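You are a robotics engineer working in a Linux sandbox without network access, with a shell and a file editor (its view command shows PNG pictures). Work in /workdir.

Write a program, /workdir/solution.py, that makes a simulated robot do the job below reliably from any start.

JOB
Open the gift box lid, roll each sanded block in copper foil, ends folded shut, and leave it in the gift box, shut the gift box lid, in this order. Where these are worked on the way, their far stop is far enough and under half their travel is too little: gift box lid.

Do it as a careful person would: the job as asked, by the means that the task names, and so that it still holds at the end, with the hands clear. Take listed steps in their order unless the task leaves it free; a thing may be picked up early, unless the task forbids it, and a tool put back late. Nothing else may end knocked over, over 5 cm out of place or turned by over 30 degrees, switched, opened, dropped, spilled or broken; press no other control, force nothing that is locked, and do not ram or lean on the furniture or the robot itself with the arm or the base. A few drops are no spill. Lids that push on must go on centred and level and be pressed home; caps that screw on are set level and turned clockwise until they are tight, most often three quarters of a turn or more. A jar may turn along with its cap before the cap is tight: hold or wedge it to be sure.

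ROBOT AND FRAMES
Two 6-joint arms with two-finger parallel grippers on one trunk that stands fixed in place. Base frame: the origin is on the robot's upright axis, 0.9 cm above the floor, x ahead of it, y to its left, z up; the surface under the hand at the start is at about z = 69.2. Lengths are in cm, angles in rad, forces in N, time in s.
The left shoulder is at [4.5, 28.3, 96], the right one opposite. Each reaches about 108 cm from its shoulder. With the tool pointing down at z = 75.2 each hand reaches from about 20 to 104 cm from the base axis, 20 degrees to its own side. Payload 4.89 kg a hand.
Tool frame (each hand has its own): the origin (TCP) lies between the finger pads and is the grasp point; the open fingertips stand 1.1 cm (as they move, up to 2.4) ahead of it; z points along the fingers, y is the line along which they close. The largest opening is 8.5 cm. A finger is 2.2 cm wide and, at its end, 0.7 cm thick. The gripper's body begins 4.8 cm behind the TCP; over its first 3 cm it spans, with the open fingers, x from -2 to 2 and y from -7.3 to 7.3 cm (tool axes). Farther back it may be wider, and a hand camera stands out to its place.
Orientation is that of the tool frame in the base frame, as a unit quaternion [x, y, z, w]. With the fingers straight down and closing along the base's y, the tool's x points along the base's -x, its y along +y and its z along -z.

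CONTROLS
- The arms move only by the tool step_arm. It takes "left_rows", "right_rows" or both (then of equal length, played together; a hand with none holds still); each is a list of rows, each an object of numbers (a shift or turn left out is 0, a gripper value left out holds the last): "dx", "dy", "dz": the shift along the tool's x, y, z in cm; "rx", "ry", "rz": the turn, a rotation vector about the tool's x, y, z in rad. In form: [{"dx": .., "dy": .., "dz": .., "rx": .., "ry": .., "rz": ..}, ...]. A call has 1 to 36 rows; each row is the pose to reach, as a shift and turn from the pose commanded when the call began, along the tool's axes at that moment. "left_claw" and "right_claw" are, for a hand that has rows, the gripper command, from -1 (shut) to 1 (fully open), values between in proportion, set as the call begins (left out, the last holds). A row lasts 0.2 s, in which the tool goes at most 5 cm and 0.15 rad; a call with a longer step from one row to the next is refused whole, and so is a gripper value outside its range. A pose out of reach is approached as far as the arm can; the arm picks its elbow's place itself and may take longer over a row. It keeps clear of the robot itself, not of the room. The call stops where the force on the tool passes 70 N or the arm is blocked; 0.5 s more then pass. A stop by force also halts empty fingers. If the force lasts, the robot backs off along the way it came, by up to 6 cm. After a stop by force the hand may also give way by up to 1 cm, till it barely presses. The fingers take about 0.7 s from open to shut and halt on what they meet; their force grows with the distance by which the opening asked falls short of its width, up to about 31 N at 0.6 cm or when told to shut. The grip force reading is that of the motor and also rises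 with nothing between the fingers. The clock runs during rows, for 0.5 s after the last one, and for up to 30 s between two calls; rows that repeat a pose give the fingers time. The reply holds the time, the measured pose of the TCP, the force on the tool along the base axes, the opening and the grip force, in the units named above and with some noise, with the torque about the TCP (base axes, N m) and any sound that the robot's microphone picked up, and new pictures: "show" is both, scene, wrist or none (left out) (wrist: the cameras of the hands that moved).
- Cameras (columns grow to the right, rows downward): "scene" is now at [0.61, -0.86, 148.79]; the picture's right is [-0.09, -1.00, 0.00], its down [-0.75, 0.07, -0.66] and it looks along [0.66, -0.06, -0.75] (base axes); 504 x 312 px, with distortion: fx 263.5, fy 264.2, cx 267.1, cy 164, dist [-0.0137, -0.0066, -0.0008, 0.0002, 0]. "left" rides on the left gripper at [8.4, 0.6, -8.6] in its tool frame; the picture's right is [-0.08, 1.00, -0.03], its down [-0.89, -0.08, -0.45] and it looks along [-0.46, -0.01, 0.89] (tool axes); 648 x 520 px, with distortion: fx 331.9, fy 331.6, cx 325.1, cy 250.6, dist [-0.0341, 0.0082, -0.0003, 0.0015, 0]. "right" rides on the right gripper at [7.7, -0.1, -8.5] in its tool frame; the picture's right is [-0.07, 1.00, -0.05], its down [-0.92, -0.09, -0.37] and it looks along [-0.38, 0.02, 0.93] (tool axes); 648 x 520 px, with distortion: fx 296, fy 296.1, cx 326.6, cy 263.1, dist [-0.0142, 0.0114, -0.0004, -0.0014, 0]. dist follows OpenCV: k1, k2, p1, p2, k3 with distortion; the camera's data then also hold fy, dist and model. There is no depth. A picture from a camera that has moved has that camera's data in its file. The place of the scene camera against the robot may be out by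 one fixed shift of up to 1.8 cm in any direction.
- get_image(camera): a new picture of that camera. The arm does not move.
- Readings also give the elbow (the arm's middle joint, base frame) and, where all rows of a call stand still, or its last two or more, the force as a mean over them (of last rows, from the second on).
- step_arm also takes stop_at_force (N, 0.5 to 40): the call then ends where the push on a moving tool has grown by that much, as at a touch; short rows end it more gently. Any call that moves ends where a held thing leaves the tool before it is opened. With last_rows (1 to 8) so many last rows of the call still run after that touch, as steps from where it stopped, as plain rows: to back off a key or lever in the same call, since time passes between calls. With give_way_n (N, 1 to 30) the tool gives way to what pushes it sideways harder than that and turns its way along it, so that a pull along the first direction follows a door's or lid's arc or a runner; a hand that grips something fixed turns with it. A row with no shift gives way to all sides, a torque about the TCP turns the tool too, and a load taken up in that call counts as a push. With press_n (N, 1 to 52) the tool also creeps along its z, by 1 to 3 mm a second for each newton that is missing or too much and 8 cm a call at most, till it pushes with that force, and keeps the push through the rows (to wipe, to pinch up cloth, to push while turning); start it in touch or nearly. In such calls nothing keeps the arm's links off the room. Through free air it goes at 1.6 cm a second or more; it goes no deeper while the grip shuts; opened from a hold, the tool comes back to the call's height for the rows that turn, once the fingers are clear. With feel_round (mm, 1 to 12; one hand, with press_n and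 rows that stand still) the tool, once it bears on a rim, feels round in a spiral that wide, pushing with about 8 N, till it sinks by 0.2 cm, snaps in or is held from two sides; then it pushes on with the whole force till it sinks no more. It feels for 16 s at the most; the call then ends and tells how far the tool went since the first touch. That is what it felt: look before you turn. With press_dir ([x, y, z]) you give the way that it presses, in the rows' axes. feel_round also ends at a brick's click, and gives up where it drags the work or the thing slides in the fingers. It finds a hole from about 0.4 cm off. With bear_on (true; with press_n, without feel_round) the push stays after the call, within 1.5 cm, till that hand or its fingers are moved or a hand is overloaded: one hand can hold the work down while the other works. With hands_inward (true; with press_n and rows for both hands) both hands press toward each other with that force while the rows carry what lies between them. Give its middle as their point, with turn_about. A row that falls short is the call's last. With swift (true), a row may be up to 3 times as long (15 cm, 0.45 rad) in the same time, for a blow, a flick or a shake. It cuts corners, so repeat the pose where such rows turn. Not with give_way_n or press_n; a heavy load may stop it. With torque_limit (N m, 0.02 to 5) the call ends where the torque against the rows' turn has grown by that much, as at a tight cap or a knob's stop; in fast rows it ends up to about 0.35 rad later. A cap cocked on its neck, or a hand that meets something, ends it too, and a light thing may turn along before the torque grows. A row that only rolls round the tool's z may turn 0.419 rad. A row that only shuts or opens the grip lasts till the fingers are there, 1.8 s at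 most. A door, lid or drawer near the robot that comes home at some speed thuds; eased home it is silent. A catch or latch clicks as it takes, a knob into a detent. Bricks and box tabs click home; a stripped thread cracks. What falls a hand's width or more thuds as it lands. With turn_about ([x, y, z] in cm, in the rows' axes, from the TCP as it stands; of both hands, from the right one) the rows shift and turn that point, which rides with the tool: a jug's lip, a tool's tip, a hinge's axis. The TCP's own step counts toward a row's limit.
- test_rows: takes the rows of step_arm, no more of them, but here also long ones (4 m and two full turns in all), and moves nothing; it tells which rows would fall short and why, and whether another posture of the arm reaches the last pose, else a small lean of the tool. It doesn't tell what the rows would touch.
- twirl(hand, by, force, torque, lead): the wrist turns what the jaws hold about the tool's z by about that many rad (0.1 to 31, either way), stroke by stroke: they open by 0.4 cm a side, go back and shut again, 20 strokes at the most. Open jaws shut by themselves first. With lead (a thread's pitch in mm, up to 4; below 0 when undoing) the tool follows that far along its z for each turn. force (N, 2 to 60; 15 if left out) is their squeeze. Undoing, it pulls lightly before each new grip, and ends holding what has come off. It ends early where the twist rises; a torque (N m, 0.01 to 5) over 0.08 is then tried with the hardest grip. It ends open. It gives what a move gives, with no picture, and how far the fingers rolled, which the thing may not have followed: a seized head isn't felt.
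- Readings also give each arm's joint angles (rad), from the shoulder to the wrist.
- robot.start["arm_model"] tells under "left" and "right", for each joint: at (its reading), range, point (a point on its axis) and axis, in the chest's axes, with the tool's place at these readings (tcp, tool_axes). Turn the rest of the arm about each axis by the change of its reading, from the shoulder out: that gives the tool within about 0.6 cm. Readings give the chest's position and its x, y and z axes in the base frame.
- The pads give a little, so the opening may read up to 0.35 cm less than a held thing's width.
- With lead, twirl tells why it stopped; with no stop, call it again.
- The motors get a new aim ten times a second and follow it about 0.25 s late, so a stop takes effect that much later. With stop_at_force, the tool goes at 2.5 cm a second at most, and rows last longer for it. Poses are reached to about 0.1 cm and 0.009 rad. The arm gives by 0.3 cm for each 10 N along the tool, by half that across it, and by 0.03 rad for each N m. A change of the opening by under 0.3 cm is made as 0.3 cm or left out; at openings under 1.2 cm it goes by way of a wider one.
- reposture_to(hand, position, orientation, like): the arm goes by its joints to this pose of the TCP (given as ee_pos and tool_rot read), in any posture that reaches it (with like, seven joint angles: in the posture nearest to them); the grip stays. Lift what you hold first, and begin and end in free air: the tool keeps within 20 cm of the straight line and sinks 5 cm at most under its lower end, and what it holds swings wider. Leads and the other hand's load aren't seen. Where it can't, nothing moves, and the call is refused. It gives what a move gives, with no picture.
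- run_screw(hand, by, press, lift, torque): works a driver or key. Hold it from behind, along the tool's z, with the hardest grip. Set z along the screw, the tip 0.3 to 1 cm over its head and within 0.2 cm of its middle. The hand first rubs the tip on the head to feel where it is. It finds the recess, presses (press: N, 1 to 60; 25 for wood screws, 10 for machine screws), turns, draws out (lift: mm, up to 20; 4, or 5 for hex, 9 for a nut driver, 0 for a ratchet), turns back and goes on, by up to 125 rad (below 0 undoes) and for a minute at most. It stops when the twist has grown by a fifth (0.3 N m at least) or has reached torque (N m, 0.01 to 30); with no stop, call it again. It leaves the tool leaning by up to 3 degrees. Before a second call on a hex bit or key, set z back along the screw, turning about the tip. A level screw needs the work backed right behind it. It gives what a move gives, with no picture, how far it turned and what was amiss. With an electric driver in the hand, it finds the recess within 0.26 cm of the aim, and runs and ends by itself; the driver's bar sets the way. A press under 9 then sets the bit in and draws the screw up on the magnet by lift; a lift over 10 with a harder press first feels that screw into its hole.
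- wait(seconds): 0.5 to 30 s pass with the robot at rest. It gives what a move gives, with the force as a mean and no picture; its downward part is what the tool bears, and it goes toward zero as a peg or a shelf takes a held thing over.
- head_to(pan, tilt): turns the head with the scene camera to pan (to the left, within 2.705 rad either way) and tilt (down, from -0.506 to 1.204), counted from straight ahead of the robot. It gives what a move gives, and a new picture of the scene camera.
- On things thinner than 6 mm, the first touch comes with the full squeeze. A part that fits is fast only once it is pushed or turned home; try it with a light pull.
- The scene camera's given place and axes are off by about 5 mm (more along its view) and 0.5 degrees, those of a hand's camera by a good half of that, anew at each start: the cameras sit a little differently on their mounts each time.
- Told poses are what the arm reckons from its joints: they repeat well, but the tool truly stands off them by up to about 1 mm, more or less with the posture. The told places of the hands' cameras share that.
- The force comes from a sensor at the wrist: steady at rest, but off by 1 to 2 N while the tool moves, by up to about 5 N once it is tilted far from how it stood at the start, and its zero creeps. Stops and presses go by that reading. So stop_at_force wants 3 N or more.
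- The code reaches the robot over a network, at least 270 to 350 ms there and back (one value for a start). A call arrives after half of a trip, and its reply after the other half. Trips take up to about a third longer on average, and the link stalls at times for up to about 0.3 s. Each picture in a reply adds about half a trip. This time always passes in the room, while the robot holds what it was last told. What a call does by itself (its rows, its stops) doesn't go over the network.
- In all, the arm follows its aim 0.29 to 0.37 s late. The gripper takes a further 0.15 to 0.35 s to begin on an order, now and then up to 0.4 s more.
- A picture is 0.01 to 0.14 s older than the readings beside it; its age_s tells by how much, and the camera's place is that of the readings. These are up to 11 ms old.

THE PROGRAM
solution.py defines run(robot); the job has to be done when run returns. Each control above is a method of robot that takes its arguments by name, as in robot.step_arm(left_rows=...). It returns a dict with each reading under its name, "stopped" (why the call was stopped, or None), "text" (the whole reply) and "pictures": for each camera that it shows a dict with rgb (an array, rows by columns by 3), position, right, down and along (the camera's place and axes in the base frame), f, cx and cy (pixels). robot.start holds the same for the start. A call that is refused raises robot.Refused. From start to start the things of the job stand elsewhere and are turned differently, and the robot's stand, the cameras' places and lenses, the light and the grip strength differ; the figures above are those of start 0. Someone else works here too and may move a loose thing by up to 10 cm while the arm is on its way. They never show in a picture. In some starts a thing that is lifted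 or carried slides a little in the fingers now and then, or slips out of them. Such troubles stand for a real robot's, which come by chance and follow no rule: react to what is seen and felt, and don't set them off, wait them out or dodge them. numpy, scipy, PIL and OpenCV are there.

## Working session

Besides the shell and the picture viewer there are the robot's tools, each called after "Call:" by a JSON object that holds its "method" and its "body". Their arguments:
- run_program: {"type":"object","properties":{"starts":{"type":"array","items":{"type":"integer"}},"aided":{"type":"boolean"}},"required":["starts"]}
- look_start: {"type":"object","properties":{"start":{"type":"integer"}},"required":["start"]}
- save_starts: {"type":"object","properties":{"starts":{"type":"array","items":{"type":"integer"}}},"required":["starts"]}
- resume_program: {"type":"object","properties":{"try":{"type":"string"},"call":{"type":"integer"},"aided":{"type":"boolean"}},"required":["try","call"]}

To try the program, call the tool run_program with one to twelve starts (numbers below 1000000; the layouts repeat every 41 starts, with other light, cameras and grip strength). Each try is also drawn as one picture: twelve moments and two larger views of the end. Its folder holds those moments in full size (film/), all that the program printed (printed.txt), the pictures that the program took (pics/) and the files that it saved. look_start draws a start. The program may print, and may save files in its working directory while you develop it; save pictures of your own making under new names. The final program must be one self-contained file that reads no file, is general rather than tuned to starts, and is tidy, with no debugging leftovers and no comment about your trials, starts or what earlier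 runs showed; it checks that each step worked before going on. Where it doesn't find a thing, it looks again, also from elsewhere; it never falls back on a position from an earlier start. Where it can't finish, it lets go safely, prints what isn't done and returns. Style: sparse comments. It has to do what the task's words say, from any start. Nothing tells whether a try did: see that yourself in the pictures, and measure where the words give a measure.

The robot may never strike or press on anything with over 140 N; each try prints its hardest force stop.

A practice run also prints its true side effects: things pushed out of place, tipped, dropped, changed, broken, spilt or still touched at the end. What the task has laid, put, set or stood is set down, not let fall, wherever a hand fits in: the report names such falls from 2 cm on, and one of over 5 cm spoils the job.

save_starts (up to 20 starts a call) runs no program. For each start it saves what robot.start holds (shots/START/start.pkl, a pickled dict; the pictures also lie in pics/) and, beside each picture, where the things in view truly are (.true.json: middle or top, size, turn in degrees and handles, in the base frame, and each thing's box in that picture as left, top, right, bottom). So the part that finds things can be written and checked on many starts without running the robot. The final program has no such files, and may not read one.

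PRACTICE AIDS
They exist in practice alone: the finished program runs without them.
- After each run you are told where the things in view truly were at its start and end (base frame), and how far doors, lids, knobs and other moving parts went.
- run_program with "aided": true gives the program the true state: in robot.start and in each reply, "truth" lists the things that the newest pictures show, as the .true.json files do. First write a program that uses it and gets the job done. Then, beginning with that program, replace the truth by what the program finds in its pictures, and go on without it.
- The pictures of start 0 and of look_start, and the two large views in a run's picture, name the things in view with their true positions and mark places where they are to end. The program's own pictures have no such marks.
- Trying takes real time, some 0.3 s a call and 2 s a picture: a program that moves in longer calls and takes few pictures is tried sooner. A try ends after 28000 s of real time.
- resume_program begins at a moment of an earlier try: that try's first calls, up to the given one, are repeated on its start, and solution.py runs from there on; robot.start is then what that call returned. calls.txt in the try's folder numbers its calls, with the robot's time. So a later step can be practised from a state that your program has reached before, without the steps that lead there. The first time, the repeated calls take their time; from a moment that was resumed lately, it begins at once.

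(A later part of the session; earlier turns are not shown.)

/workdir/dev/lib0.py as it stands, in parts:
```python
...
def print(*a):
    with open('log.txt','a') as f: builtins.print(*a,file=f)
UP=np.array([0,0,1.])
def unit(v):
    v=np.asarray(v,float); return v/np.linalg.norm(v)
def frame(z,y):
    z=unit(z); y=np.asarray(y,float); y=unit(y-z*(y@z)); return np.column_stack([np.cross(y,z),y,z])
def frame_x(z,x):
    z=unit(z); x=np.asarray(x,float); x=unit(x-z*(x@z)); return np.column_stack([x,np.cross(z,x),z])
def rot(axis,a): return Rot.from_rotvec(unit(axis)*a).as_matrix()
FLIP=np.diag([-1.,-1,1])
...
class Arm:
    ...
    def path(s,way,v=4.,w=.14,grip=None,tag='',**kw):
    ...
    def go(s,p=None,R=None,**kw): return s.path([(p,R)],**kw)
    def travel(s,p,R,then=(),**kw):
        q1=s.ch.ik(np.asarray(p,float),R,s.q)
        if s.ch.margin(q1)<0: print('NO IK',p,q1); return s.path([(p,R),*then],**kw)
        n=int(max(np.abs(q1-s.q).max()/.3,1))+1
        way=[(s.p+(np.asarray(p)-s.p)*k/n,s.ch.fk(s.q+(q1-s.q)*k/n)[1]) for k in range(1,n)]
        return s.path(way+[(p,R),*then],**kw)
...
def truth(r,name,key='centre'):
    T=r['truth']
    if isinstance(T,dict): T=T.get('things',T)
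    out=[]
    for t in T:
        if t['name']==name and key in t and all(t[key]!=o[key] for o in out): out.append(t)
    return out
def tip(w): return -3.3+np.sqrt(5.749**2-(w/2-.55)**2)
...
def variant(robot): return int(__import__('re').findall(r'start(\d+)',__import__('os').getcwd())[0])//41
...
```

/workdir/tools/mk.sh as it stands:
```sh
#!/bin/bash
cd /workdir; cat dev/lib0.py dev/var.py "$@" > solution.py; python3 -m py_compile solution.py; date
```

View /tmp/m.png

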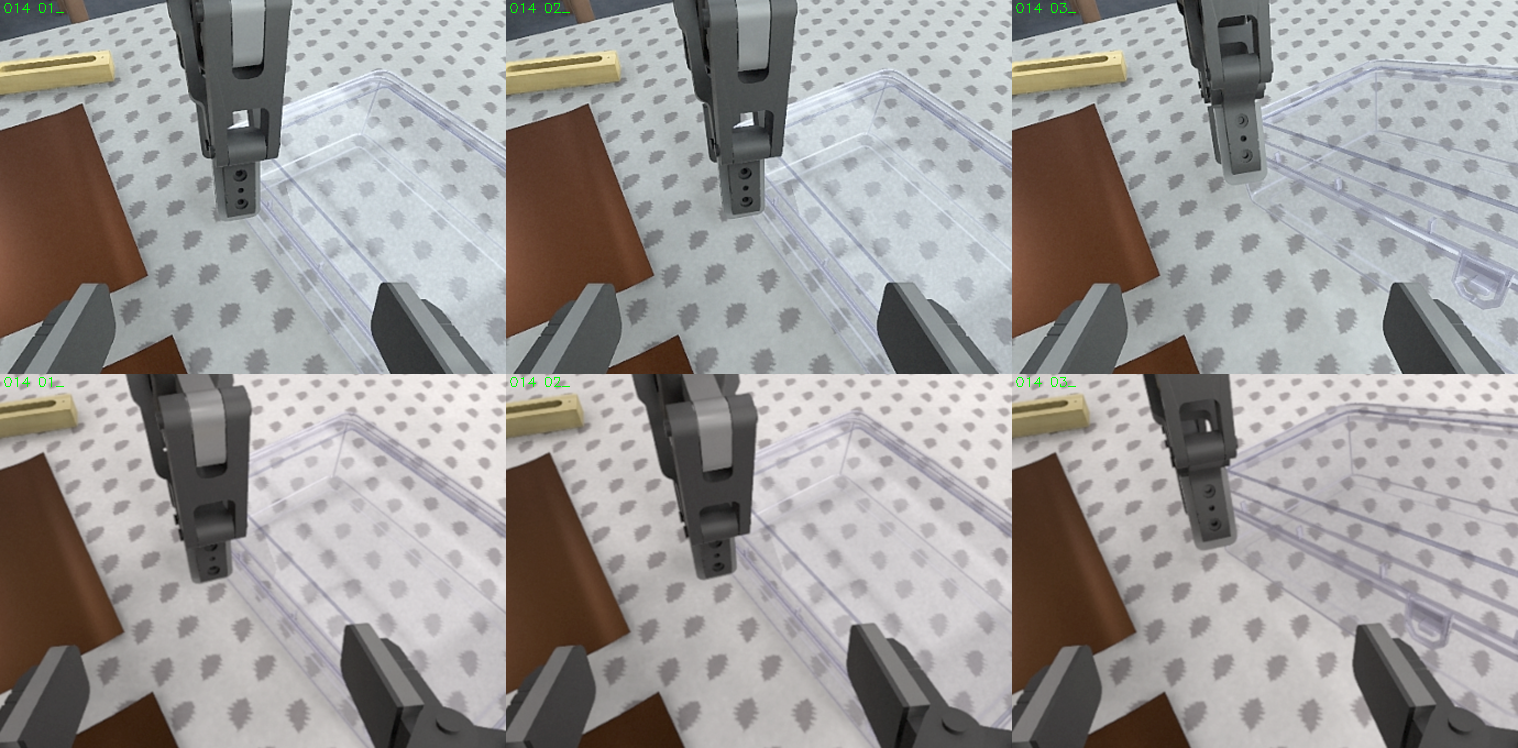

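```bash
cd /workdir
cat > tools/cam.py <<'E'
import json,numpy as np,cv2
def load(path):
    c=json.load(open(path+'.json'));c['rgb']=cv2.imread(path+'.png')[...,::-1].copy();return c
def project(c,P):
    d=np.asarray(P,float)-c['position'];z=d@c['along'];x=d@c['right']/z;y=d@c['down']/z
    k1,k2,p1,p2,k3=c['dist'];r=x*x+y*y;g=1+k1*r+k2*r*r+k3*r**3
    return np.stack([c['f']*(x*g+2*p1*x*y+p2*(r+2*x*x))+c['cx'],c['fy']*(y*g+p1*(r+2*y*y)+2*p2*x*y)+c['cy']],-1)
def rect(c,o,u,v,U,V,res=.04):
    a,b=np.meshgrid(np.arange(*U,res),np.arange(*V,res))
    m=project(c,o+a[...,None]*u+b[...,None]*v).astype(np.float32)
    return cv2.remap(c['rgb'],m[...,0],m[...,1],cv2.INTER_CUBIC)
E
python3 - <<'E'
import sys,glob;sys.path.insert(0,'tools')
from cam import *
pv=np.array([78.9,7.5,74.6]);ax=np.array([-.13,.9915,0]);f=np.cross([0,0,1],ax);UP=np.array([0,0,1.]);z0=69.93
o=pv*[1,1,0]+UP*z0
def grid(im,U,V,res=.04):
    im=np.clip((im.astype(float)-im.mean())*2.2+140,0,255).astype(np.uint8)[...,::-1].copy()
    for x in range(int(np.ceil(U[0])),int(U[1])+1):
        X=int((x-U[0])/res);cv2.line(im,(X,0),(X,6),(0,0,255));cv2.putText(im,str(x),(X-5,17),0,.33,(0,0,255))
    for y in range(int(np.ceil(V[0])),int(V[1])+1):
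        Y=int((y-V[0])/res);cv2.line(im,(0,Y),(6,Y),(0,0,255));cv2.putText(im,str(y),(8,Y+4),0,.33,(0,0,255))
    return im
A=[load(p[:-4]) for p in sorted(glob.glob('runs/010_start20/pics/*left.png'))[1:]];B=[load(p[:-4]) for p in sorted(glob.glob('runs/010_start61/pics/*left.png'))[1:]]
U=(-12,12);V=(-1.5,15.5)
r1=[grid(rect(c,o+UP*z,ax,f,U,V),U,V) for c,z in((B[1],4.67),(B[2],4.67))]
r2=[grid(rect(A[2],o+f*13.9,ax,-UP,U,(-7,1)),U,(-7,1)),grid(rect(A[0],o+ax*10,f,-UP,(-5,19),(-7,1)),(-5,19),(-7,1))]
r3=[grid(rect(c,o+UP*z,ax,f,U,V),U,V) for c,z in((B[1],5.9),(B[0],4.3))]
cv2.imwrite('/tmp/m.png',np.vstack([np.hstack(r) for r in (r1,r2,r3)]))
E
```

```text
(no output)
```

View /tmp/m.png

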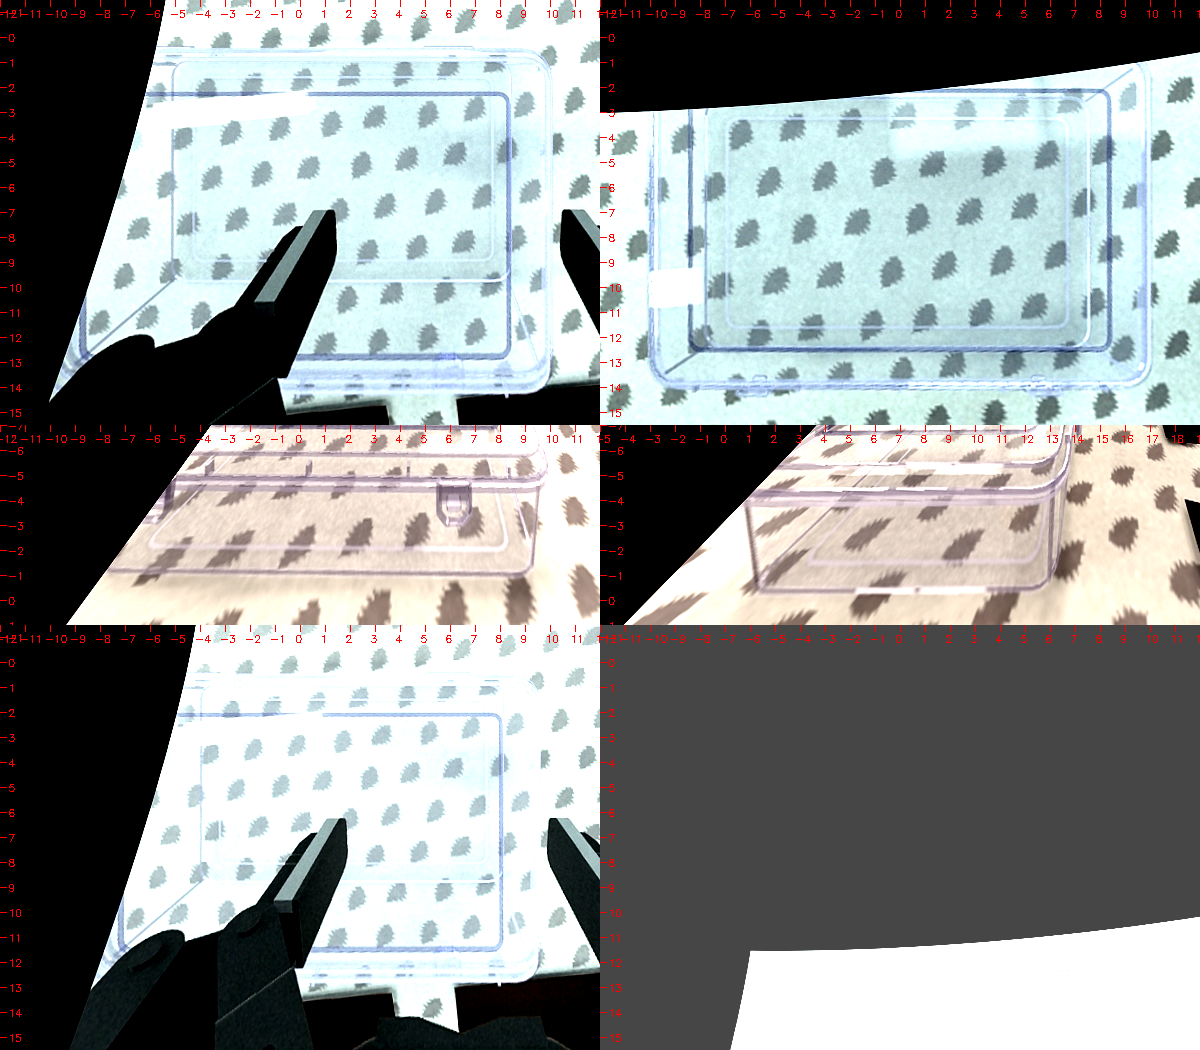

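```bash
cd /workdir
cat > dev/e9.py <<'E'
def run(robot):
    V=variant(robot)
    L=Arm(robot,'left');R=Arm(robot,'right')
    def state(r):
        lid=truth(r,'gift box lid')[0]
        h=np.array(lid['handles'][0]);pv=np.array(lid['pivot']);ax=unit(lid['axis']);f=np.cross(UP,ax)
        return pv,f,np.cross(f,UP),lid['now']
    def rep():
        lid=truth(L.r,'gift box lid')[0];print('LIFT',lid['now'],lid['handles'][0],lid['pivot'],L.f,L.r['left_ft_torque'],L.r['right_force'][2],L.w,[l[:60] for l in L.r['text'].split('\n') if not l.startswith(('left','right','chest','head','time'))])
    pv,f,a,_=state(robot.start);z0=pv[2]-4.67
    P=lambda x,z,s=0:pv*[1,1,0]+f*x+a*s+UP*(z0+z)
    yaw=.35;r0=.25
    y=a*np.cos(yaw)-f*np.sin(yaw);Q0=rot(np.cross(UP,y),r0)@frame(-UP,y)
    axis=[np.cross(UP,y),a,unit(np.cross(UP,y)+a)][V]
    def grip(t,out=0,up=0):
        Q=rot(axis,t)@Q0
        sx=np.sign(Q[:,0]@f);w=5.4
        return P(11.9+out,2.4+up,9.5)-Q@[-1.1*sx,w/2,tip(w)],Q
    L.travel(*grip(0,2,8),[grip(0,2)],grip=6.6,v=3)
    L.path([grip(0,0)],v=.3);rep()
    L.grip(0);rep()
    pv2=state(L.r)[0]
    R.travel(P(1.4,12,-6.5)+pv2-pv,frame(-UP,f)@FLIP,[(P(1.4,8.9,-6.5)+pv2-pv,None)],grip=0)
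    R.go(R.p-UP*2,v=.1,stop_at_force=6);R.go(R.p-UP*.15)
    for k in range(1,7):
        L.path([grip(.06*k)],w=.03);rep()
    L.grip(6.6);rep()
    L.go(L.p+f*3);rep()
    R.go(R.p+UP*3);L.go();rep()
E
tools/mk.sh dev/e9.py
```

```text
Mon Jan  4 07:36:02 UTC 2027
```

Call:
{"method": "run_program", "body": {"starts": [20,61,102], "aided": true}}

```text
start 20: the program ran to its end; ended at 33 s after 16 calls; force stops 0; side effects: none; picture: runs/015_start20/film.png
truly, at the start (base frame, cm): gift box lid middle [71.9, 6.6, 75.3], turned to -0.0 degrees (shut 0.0, open 175.0); gift box top [72.0, 6.6, 70.2], turned -83.0 degrees; copper foil sheet middle [49.5, 20.6, 70.0], its own corners [[40.7, 29.8, 70.2], [41.3, 10.8, 70.2], [58.2, 11.4, 70.2], [57.6, 30.4, 70.2]], 100% lying open; copper foil sheet middle [50.3, -2.4, 70.0], its own corners [[41.5, 6.9, 70.2], [42.1, -12.1, 70.2], [59.1, -11.6, 70.2], [58.4, 7.4, 70.2]], 100% lying open; sanded block middle [55.8, 35.5, 70.8], turned -14.0 degrees; sanded block middle [65.9, -14.5, 70.8], turned 0.0 degrees
truly, at the end (base frame, cm): gift box lid middle [73.6, 4.5, 75.3], turned to -0.0 degrees (shut 0.0, open 175.0); gift box top [73.7, 4.5, 70.2], turned -83.0 degrees; copper foil sheet middle [49.5, 20.6, 70.0], its own corners [[40.7, 29.8, 70.2], [41.3, 10.8, 70.2], [58.2, 11.4, 70.2], [57.6, 30.4, 70.2]], 100% lying open; copper foil sheet middle [50.3, -2.4, 70.0], its own corners [[41.5, 6.9, 70.2], [42.1, -12.1, 70.2], [59.1, -11.6, 70.2], [58.4, 7.4, 70.2]], 100% lying open; sanded block middle [55.8, 35.5, 70.8], turned -14.0 degrees; sanded block middle [65.9, -14.5, 70.8], turned 0.0 degrees; gift box middle [73.5, 4.5, 72.3], turned -83.0 degrees
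truly, parts that move: gift box lid turns from 0 (shut) to 175 (open) degrees: -0 at the start, -0 to -0 on the way, -0 at the end

start 61: the program ran to its end; ended at 31 s after 16 calls; force stops 0; side effects: none; picture: runs/015_start61/film.png
truly, at the start (base frame, cm): gift box lid middle [71.9, 6.6, 75.3], turned to -0.0 degrees (shut 0.0, open 175.0); gift box top [72.0, 6.6, 70.2], turned -83.0 degrees; copper foil sheet middle [49.5, 20.6, 70.0], its own corners [[40.7, 29.8, 70.2], [41.3, 10.8, 70.2], [58.2, 11.4, 70.2], [57.6, 30.4, 70.2]], 100% lying open; copper foil sheet middle [50.3, -2.4, 70.0], its own corners [[41.5, 6.9, 70.2], [42.1, -12.1, 70.2], [59.1, -11.6, 70.2], [58.4, 7.4, 70.2]], 100% lying open; sanded block middle [55.8, 35.5, 70.8], turned -14.0 degrees; sanded block middle [65.9, -14.5, 70.8], turned 0.0 degrees; gift box middle [71.8, 6.6, 72.3], turned -83.0 degrees
truly, at the end (base frame, cm): gift box lid middle [74.5, 4.5, 75.3], turned to -0.0 degrees (shut 0.0, open 175.0); gift box top [74.6, 4.6, 70.2], turned -83.0 degrees; copper foil sheet middle [49.5, 20.6, 70.0], its own corners [[40.7, 29.8, 70.2], [41.3, 10.8, 70.2], [58.2, 11.4, 70.2], [57.6, 30.4, 70.2]], 100% lying open; copper foil sheet middle [50.3, -2.4, 70.0], its own corners [[41.5, 6.9, 70.2], [42.1, -12.1, 70.2], [59.1, -11.6, 70.2], [58.4, 7.4, 70.2]], 100% lying open; sanded block middle [55.8, 35.5, 70.8], turned -14.0 degrees; sanded block middle [65.9, -14.5, 70.8], turned 0.0 degrees; gift box middle [74.4, 4.5, 72.3], turned -83.0 degrees
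truly, parts that move: gift box lid turns from 0 (shut) to 175 (open) degrees: -0 at the start, -0 to -0 on the way, -0 at the end

start 102: the program ran to its end; ended at 32 s after 16 calls; force stops 0; side effects: none; picture: runs/015_start102/film.png
truly, at the start (base frame, cm): gift box lid middle [71.9, 6.6, 75.3], turned to -0.0 degrees (shut 0.0, open 175.0); gift box top [72.0, 6.6, 70.2], turned -83.0 degrees; copper foil sheet middle [49.5, 20.6, 70.0], its own corners [[40.7, 29.8, 70.2], [41.3, 10.8, 70.2], [58.2, 11.4, 70.2], [57.6, 30.4, 70.2]], 100% lying open; copper foil sheet middle [50.3, -2.4, 70.0], its own corners [[41.5, 6.9, 70.2], [42.1, -12.1, 70.2], [59.1, -11.6, 70.2], [58.4, 7.4, 70.2]], 100% lying open; sanded block middle [55.8, 35.5, 70.8], turned -14.0 degrees; sanded block middle [65.9, -14.5, 70.8], turned 0.0 degrees
truly, at the end (base frame, cm): gift box lid middle [74.5, 4.9, 75.3], turned to -0.0 degrees (shut 0.0, open 175.0); gift box top [74.6, 4.9, 70.2], turned -80.0 degrees; copper foil sheet middle [49.5, 20.6, 70.0], its own corners [[40.7, 29.8, 70.2], [41.3, 10.8, 70.2], [58.2, 11.4, 70.2], [57.6, 30.4, 70.2]], 100% lying open; copper foil sheet middle [50.3, -2.4, 70.0], its own corners [[41.5, 6.9, 70.2], [42.1, -12.1, 70.2], [59.1, -11.6, 70.2], [58.4, 7.4, 70.2]], 100% lying open; sanded block middle [55.8, 35.5, 70.8], turned -14.0 degrees; sanded block middle [65.9, -14.5, 70.8], turned 0.0 degrees; gift box middle [74.4, 4.9, 72.3], turned -80.0 degrees
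truly, parts that move: gift box lid turns from 0 (shut) to 175 (open) degrees: -0 at the start, -0 to 0.1 on the way, -0 at the end
```

```bash
cd /workdir; for s in 20 61 102; do grep -hE 'PROBE|LIFT|NO IK|reach|clear' runs/015_start$s/log.txt | cut -c5-170; echo; done
```

```text
 -0.0 [65.3, 4.8, 75.0] [79.0, 6.7, 74.6] [0.3 0.4 0.1] [-0.09, 0.06, -0.03] 0.1 6.63 []
 -0.0 [65.4, 5.3, 75.0] [79.1, 6.9, 74.6] [ 0.  -0.2  2.6] [0.01, 0.08, -0.01] 0.2 5.49 []
 0.0 [65.4, 5.5, 75.3] [79.1, 6.9, 74.7] [-0.7 -1.   3. ] [1.05, -0.29, 0.06] 5.6 5.49 []
 0.0 [65.4, 5.5, 75.3] [79.1, 6.8, 74.7] [-1.8 -0.5  3.3] [0.93, -0.32, 0.04] 5.2 5.51 []
 0.0 [65.4, 5.5, 75.3] [79.1, 6.9, 74.7] [-1.6 -1.6  3.2] [0.82, -0.3, -0.04] 5.4 5.56 []
 -0.0 [66.8, 3.6, 75.0] [80.5, 5.4, 74.6] [ 0.7  0.3 -0.1] [-0.05, 0.08, -0.05] 0.7 0.0 ['stopped in row 3 (left hand): the held thing left the tool; ']
 -0.0 [66.8, 3.6, 75.0] [80.5, 5.4, 74.6] [ 1.   0.4 -0.4] [-0.1, 0.12, -0.08] 0.4 0.0 []
 -0.0 [66.8, 3.6, 75.0] [80.5, 5.4, 74.6] [ 0.9  0.9 -0.4] [-0.14, 0.12, -0.07] 0.3 0.0 []
 -0.0 [66.8, 3.6, 75.0] [80.5, 5.4, 74.6] [ 0.6  0.8 -0.3] [-0.11, 0.08, -0.05] 0.2 6.63 []
 -0.0 [66.8, 3.6, 75.0] [80.5, 5.4, 74.6] [ 0.9  0.7 -0.4] [-0.11, 0.12, -0.07] 0.5 6.63 []
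 -0.0 [66.8, 3.6, 75.0] [80.5, 5.4, 74.6] [ 0.8  0.9 -0.6] [-0.16, 0.11, -0.07] -0.2 6.63 []

 -0.0 [65.8, 4.5, 75.0] [79.5, 6.2, 74.6] [-0.7 -0.2  0.3] [0.05, -0.07, 0.0] -0.4 6.62 []
 -0.0 [67.2, 3.2, 75.0] [80.8, 5.6, 74.6] [-1.1 -0.7  0.5] [0.12, -0.17, 0.01] -0.6 0.0 []
 -0.0 [67.3, 3.3, 75.0] [80.9, 5.6, 74.6] [-0.8 -0.3  1. ] [0.09, -0.13, 0.01] 3.7 0.0 []
 -0.0 [67.4, 3.4, 75.0] [81.0, 5.6, 74.6] [-2.9 -0.2  1.3] [0.1, -0.22, 0.02] 3.3 0.0 []
 -0.0 [67.5, 3.5, 75.0] [81.1, 5.5, 74.6] [-3.  -0.3  1.8] [0.14, -0.26, 0.02] 3.5 0.0 []
 -0.0 [67.5, 3.5, 75.0] [81.2, 5.5, 74.6] [-4.1  1.1  1.5] [0.11, -0.35, 0.06] 3.8 0.0 []
 -0.0 [67.6, 3.6, 75.0] [81.3, 5.4, 74.6] [-3.6 -0.2  1.3] [0.14, -0.38, 0.06] 4.7 0.0 []
 -0.0 [67.7, 3.7, 75.0] [81.4, 5.4, 74.6] [-4.2 -0.1  3.1] [0.21, -0.45, 0.04] 4.5 0.0 []
 -0.0 [67.7, 3.7, 75.0] [81.4, 5.4, 74.6] [-2.9 -0.6  1.6] [0.18, -0.45, 0.05] 4.1 6.62 []
 -0.0 [67.7, 3.7, 75.0] [81.4, 5.4, 74.6] [-2.4 -0.8  1.8] [0.23, -0.4, 0.02] 3.8 6.62 []
 -0.0 [67.7, 3.7, 75.0] [81.4, 5.4, 74.6] [-2.3 -0.4  1.7] [0.16, -0.37, 0.05] -0.3 6.62 []

 -0.0 [65.4, 5.3, 75.0] [79.0, 7.2, 74.6] [0.  0.3 0.7] [-0.05, 0.06, -0.03] -0.2 6.65 []
 -0.0 [65.5, 5.4, 75.0] [79.2, 7.2, 74.6] [0.6 0.3 2.5] [-0.03, 0.13, 0.02] -0.2 5.53 []
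 0.1 [65.6, 5.5, 75.3] [79.2, 7.2, 74.6] [-1.4  0.1  3.3] [0.94, -0.27, -0.14] 4.7 5.53 []
 0.1 [65.6, 5.5, 75.4] [79.3, 7.2, 74.6] [-4.  -0.7  4.3] [1.04, -0.43, -0.25] 5.0 5.53 []
 0.0 [65.6, 5.5, 75.3] [79.3, 7.2, 74.6] [-5.2 -0.7  5.3] [0.95, -0.41, -0.38] 4.3 5.55 []
 0.0 [65.7, 5.6, 75.4] [79.4, 7.2, 74.6] [-5.4 -0.4  5.3] [0.97, -0.38, -0.45] 4.5 5.55 []
 -0.0 [66.9, 4.3, 75.0] [80.5, 6.6, 74.6] [-0.4  1.8  4.4] [-0.09, -0.01, 0.0] 0.3 2.73 ['stopped in row 3 (left hand): the held thing left the tool; ']
 -0.0 [67.8, 3.7, 75.0] [81.4, 6.1, 74.6] [0.3 0.7 0.7] [-0.09, 0.0, 0.05] 0.6 0.0 []
 -0.0 [67.8, 3.7, 75.0] [81.4, 6.1, 74.6] [0.5 0.5 0.6] [-0.06, 0.02, 0.04] 0.1 6.6 []
 -0.0 [67.8, 3.7, 75.0] [81.4, 6.1, 74.6] [0.8 0.5 0.5] [-0.04, 0.07, 0.0] -0.1 6.55 []
 -0.0 [67.8, 3.7, 75.0] [81.4, 6.1, 74.6] [0.4 0.6 0. ] [-0.08, 0.03, 0.03] -0.8 6.6 []
```

```bash
cd /workdir; cat > dev/e10.py <<'E'
def run(robot):
    V=variant(robot)
    L=Arm(robot,'left');R=Arm(robot,'right')
    def state(r):
        lid=truth(r,'gift box lid')[0]
        h=np.array(lid['handles'][0]);pv=np.array(lid['pivot']);ax=unit(lid['axis']);f=np.cross(UP,ax)
        return pv,f,np.cross(f,UP),lid['now']
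    def rep():
        lid=truth(L.r,'gift box lid')[0];print('LIFT',lid['now'],lid['handles'][0][2],lid['pivot'][2],lid['axis'][2],L.f,L.r['left_ft_torque'][0],[l[:60] for l in L.r['text'].split('\n') if not l.startswith(('left','right','chest','head','time'))])
    pv,f,a,_=state(robot.start);z0=pv[2]-4.67
    P=lambda x,z,s=0:pv*[1,1,0]+f*x+a*s+UP*(z0+z)
    R.travel(P(-3,14),frame_x(-UP,f),[(P(-3,4),None)])
    R.go(P(-.9,4),v=.5)
    pv,f,a,_=state(R.r)
    def fork(A,B):
        y=unit(A-B);Q=frame(np.cross(y,np.cross(-UP-f*.4,y)),y);w=3.3
        return (A+B)/2-Q@[-1.1*np.sign(Q[:,0]@f),0,tip(w)],Q
    A=P(13.5,[5.,5.,5.2][V],1.9);B=P(13.3,3.5,-1.9)
    L.travel(*fork(A+f*2+UP*8,B+f*2+UP*8),[fork(A+f*2,B+f*2),fork(A+f*.3,B+f*.3)],grip=3.3,v=3);rep()
    d=[.9,1.6,1.6][V]
    L.path([fork(A-f*d,B-f*d)],v=.2);rep()
    for k in range(1,6):
        L.path([fork(A-f*d+UP*.3*k,B-f*d-UP*.1*k)],v=.15,w=.03);rep()
    A=A+UP*1.5
    L.path([fork(A-f*d+UP*1,B-f*d+UP*1+f*.8)],v=.15,w=.05);rep()
    L.go(L.p+f*3,v=.5);rep()
E
tools/mk.sh dev/e10.py
```

```text
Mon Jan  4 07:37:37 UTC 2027
```

Call:
{"method": "run_program", "body": {"starts": [20,61,102], "aided": true}}

```text
start 20: the program crashed; ended at 12 s after 5 calls; force stops 0; side effects: none; picture: runs/016_start20/film.png
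truly, at the start (base frame, cm): gift box lid middle [71.9, 6.6, 75.3], turned to -0.0 degrees (shut 0.0, open 175.0); gift box top [72.0, 6.6, 70.2], turned -83.0 degrees; copper foil sheet middle [49.5, 20.6, 70.0], its own corners [[40.7, 29.8, 70.2], [41.3, 10.8, 70.2], [58.2, 11.4, 70.2], [57.6, 30.4, 70.2]], 100% lying open; copper foil sheet middle [50.3, -2.4, 70.0], its own corners [[41.5, 6.9, 70.2], [42.1, -12.1, 70.2], [59.1, -11.6, 70.2], [58.4, 7.4, 70.2]], 100% lying open; sanded block middle [55.8, 35.5, 70.8], turned -14.0 degrees; sanded block middle [65.9, -14.5, 70.8], turned 0.0 degrees
truly, at the end (base frame, cm): gift box lid middle [71.8, 6.6, 75.3], turned to -0.0 degrees (shut 0.0, open 175.0); gift box top [71.9, 6.6, 70.2], turned -82.0 degrees; copper foil sheet middle [49.5, 20.6, 70.0], its own corners [[40.7, 29.8, 70.2], [41.3, 10.8, 70.2], [58.2, 11.4, 70.2], [57.6, 30.4, 70.2]], 100% lying open; copper foil sheet middle [50.3, -2.4, 70.0], its own corners [[41.5, 6.9, 70.2], [42.1, -12.1, 70.2], [59.1, -11.6, 70.2], [58.4, 7.4, 70.2]], 100% lying open; sanded block middle [55.8, 35.5, 70.8], turned -14.0 degrees; gift box middle [71.7, 6.6, 72.3], turned -82.0 degrees
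truly, parts that move: gift box lid turns from 0 (shut) to 175 (open) degrees: -0 at the start, -0 to -0 on the way, -0 at the end
Traceback (most recent call last):
  File "solution.py", line 141, in run
    L.path([fork(A-f*d,B-f*d)],v=.2);rep()
    ~~~~~~^^^^^^^^^^^^^^^^^^^^^^^^^^
  File "solution.py", line 71, in path
    r=s.robot.step_arm(**a,**k); s.take(r)
Refused: row 1 steps farther than a row can; nothing moved

start 61: the program ran to its end; ended at 27 s after 11 calls; force stops 0; side effects: none; picture: runs/016_start61/film.png
truly, at the start (base frame, cm): gift box lid middle [71.9, 6.6, 75.3], turned to -0.0 degrees (shut 0.0, open 175.0); gift box top [72.0, 6.6, 70.2], turned -83.0 degrees; copper foil sheet middle [49.5, 20.6, 70.0], its own corners [[40.7, 29.8, 70.2], [41.3, 10.8, 70.2], [58.2, 11.4, 70.2], [57.6, 30.4, 70.2]], 100% lying open; copper foil sheet middle [50.3, -2.4, 70.0], its own corners [[41.5, 6.9, 70.2], [42.1, -12.1, 70.2], [59.1, -11.6, 70.2], [58.4, 7.4, 70.2]], 100% lying open; sanded block middle [55.8, 35.5, 70.8], turned -14.0 degrees; sanded block middle [65.9, -14.5, 70.8], turned 0.0 degrees; gift box middle [71.8, 6.6, 72.3], turned -83.0 degrees
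truly, at the end (base frame, cm): gift box lid middle [71.5, 6.5, 75.3], turned to -0.0 degrees (shut 0.0, open 175.0); gift box top [71.6, 6.5, 70.2], turned -82.0 degrees; copper foil sheet middle [49.5, 20.6, 70.0], its own corners [[40.7, 29.8, 70.2], [41.3, 10.8, 70.2], [58.2, 11.4, 70.2], [57.6, 30.4, 70.2]], 100% lying open; copper foil sheet middle [50.3, -2.4, 70.0], its own corners [[41.5, 6.9, 70.2], [42.1, -12.1, 70.2], [59.1, -11.6, 70.2], [58.4, 7.4, 70.2]], 100% lying open; sanded block middle [55.8, 35.5, 70.8], turned -14.0 degrees; sanded block middle [65.9, -14.5, 70.8], turned 0.0 degrees; gift box middle [71.4, 6.5, 72.3], turned -82.0 degrees
truly, parts that move: gift box lid turns from 0 (shut) to 175 (open) degrees: -0 at the start, -0 to -0 on the way, -0 at the end

start 102: the program crashed; ended at 12 s after 5 calls; force stops 0; side effects: none; picture: runs/016_start102/film.png
truly, at the start (base frame, cm): gift box lid middle [71.9, 6.6, 75.3], turned to -0.0 degrees (shut 0.0, open 175.0); gift box top [72.0, 6.6, 70.2], turned -83.0 degrees; copper foil sheet middle [49.5, 20.6, 70.0], its own corners [[40.7, 29.8, 70.2], [41.3, 10.8, 70.2], [58.2, 11.4, 70.2], [57.6, 30.4, 70.2]], 100% lying open; copper foil sheet middle [50.3, -2.4, 70.0], its own corners [[41.5, 6.9, 70.2], [42.1, -12.1, 70.2], [59.1, -11.6, 70.2], [58.4, 7.4, 70.2]], 100% lying open; sanded block middle [55.8, 35.5, 70.8], turned -14.0 degrees; sanded block middle [65.9, -14.5, 70.8], turned 0.0 degrees
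truly, at the end (base frame, cm): gift box lid middle [71.8, 6.6, 75.3], turned to -0.0 degrees (shut 0.0, open 175.0); gift box top [71.9, 6.6, 70.2], turned -83.0 degrees; copper foil sheet middle [49.5, 20.6, 70.0], its own corners [[40.7, 29.8, 70.2], [41.3, 10.8, 70.2], [58.2, 11.4, 70.2], [57.6, 30.4, 70.2]], 100% lying open; copper foil sheet middle [50.3, -2.4, 70.0], its own corners [[41.5, 6.9, 70.2], [42.1, -12.1, 70.2], [59.1, -11.6, 70.2], [58.4, 7.4, 70.2]], 100% lying open; sanded block middle [55.8, 35.5, 70.8], turned -14.0 degrees; gift box middle [71.7, 6.6, 72.3], turned -83.0 degrees
truly, parts that move: gift box lid turns from 0 (shut) to 175 (open) degrees: -0 at the start, -0 to -0 on the way, -0 at the end
Traceback (most recent call last):
  File "solution.py", line 141, in run
    L.path([fork(A-f*d,B-f*d)],v=.2);rep()
    ~~~~~~^^^^^^^^^^^^^^^^^^^^^^^^^^
  File "solution.py", line 71, in path
    r=s.robot.step_arm(**a,**k); s.take(r)
Refused: row 1 steps farther than a row can; nothing moved
```

```bash
cd /workdir; for s in 20 61 102; do grep -hE 'PROBE|LIFT|NO IK|reach|clear' runs/016_start$s/log.txt | cut -c5-170; echo; done
```

```text
EXT ['left hand out of reach, approached as far as the arm can: row 13 (row 13: the arm would meet the other arm; short by 1.0 cm and 0.017 rad)', "left joints allow 
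 -0.0 75.0 74.6 0.0 [-1.2 -0.2  0.8] -0.01 []
EXT ['left hand out of reach, approached as far as the arm can: row 2 (row 2: the arm would meet the other arm; short by 0.3 cm and 0.0 rad)', "left joints allow a tu

 -0.0 75.0 74.6 0.0 [ 1.7  1.  -2.3] -0.02 []
 -0.0 75.0 75.0 0.0 [-27.7  -3.1   2.6] -0.15 []
 0.0 75.0 75.0 0.0 [-26.9  -2.   -1.2] -0.27 []
 0.0 75.1 74.9 0.01 [-26.6  -0.9  -3.3] -0.3 []
 0.0 75.3 75.0 0.01 [-28.1  -0.2  -3.6] -0.32 []
 0.0 75.5 75.0 0.01 [-28.6   0.6  -3.7] -0.26 []
 0.0 75.7 75.0 0.01 [-27.5   0.8  -3.5] -0.2 []
 0.0 77.0 74.7 0.0 [-24.1   2.4   0.1] 0.08 []
 -0.0 75.0 74.6 0.0 [ 3.6  2.9 -2.7] -0.1 []

EXT ['left hand out of reach, approached as far as the arm can: row 13 (row 13: the arm would meet the other arm; short by 0.8 cm and 0.017 rad)', "left joints allow 
 -0.0 75.0 74.6 0.0 [0.  0.  0.5] 0.0 []
EXT ['left hand out of reach, approached as far as the arm can: row 2 (row 2: the arm would meet the other arm; short by 0.4 cm and 0.0 rad)', "left joints allow a tu
```

```bash
cd /workdir; python3 - <<'E'
import cv2,numpy as np
def z(f,x0,y0,x1,y1,s):
    im=cv2.imread(f)[y0:y1,x0:x1].astype(float);m=np.median(im,axis=(0,1))
    im=np.clip((im-m)*2.5+150,0,255).astype(np.uint8)
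    return cv2.resize(im,None,fx=s,fy=s,interpolation=cv2.INTER_CUBIC)
a=z('runs/010_start61/s01_ftop.png',148,50,648,135,3)
b=np.hstack([z('runs/010_start20/s03_front.png',280,125,380,205,5),z('runs/010_start20/s01_frontL.png',275,65,375,145,5),z('runs/014_start102/s03_.png',475,270,575,350,5)])
cv2.imwrite('/tmp/m.png',np.vstack([a,b]))
E
```

```text
(no output)
```

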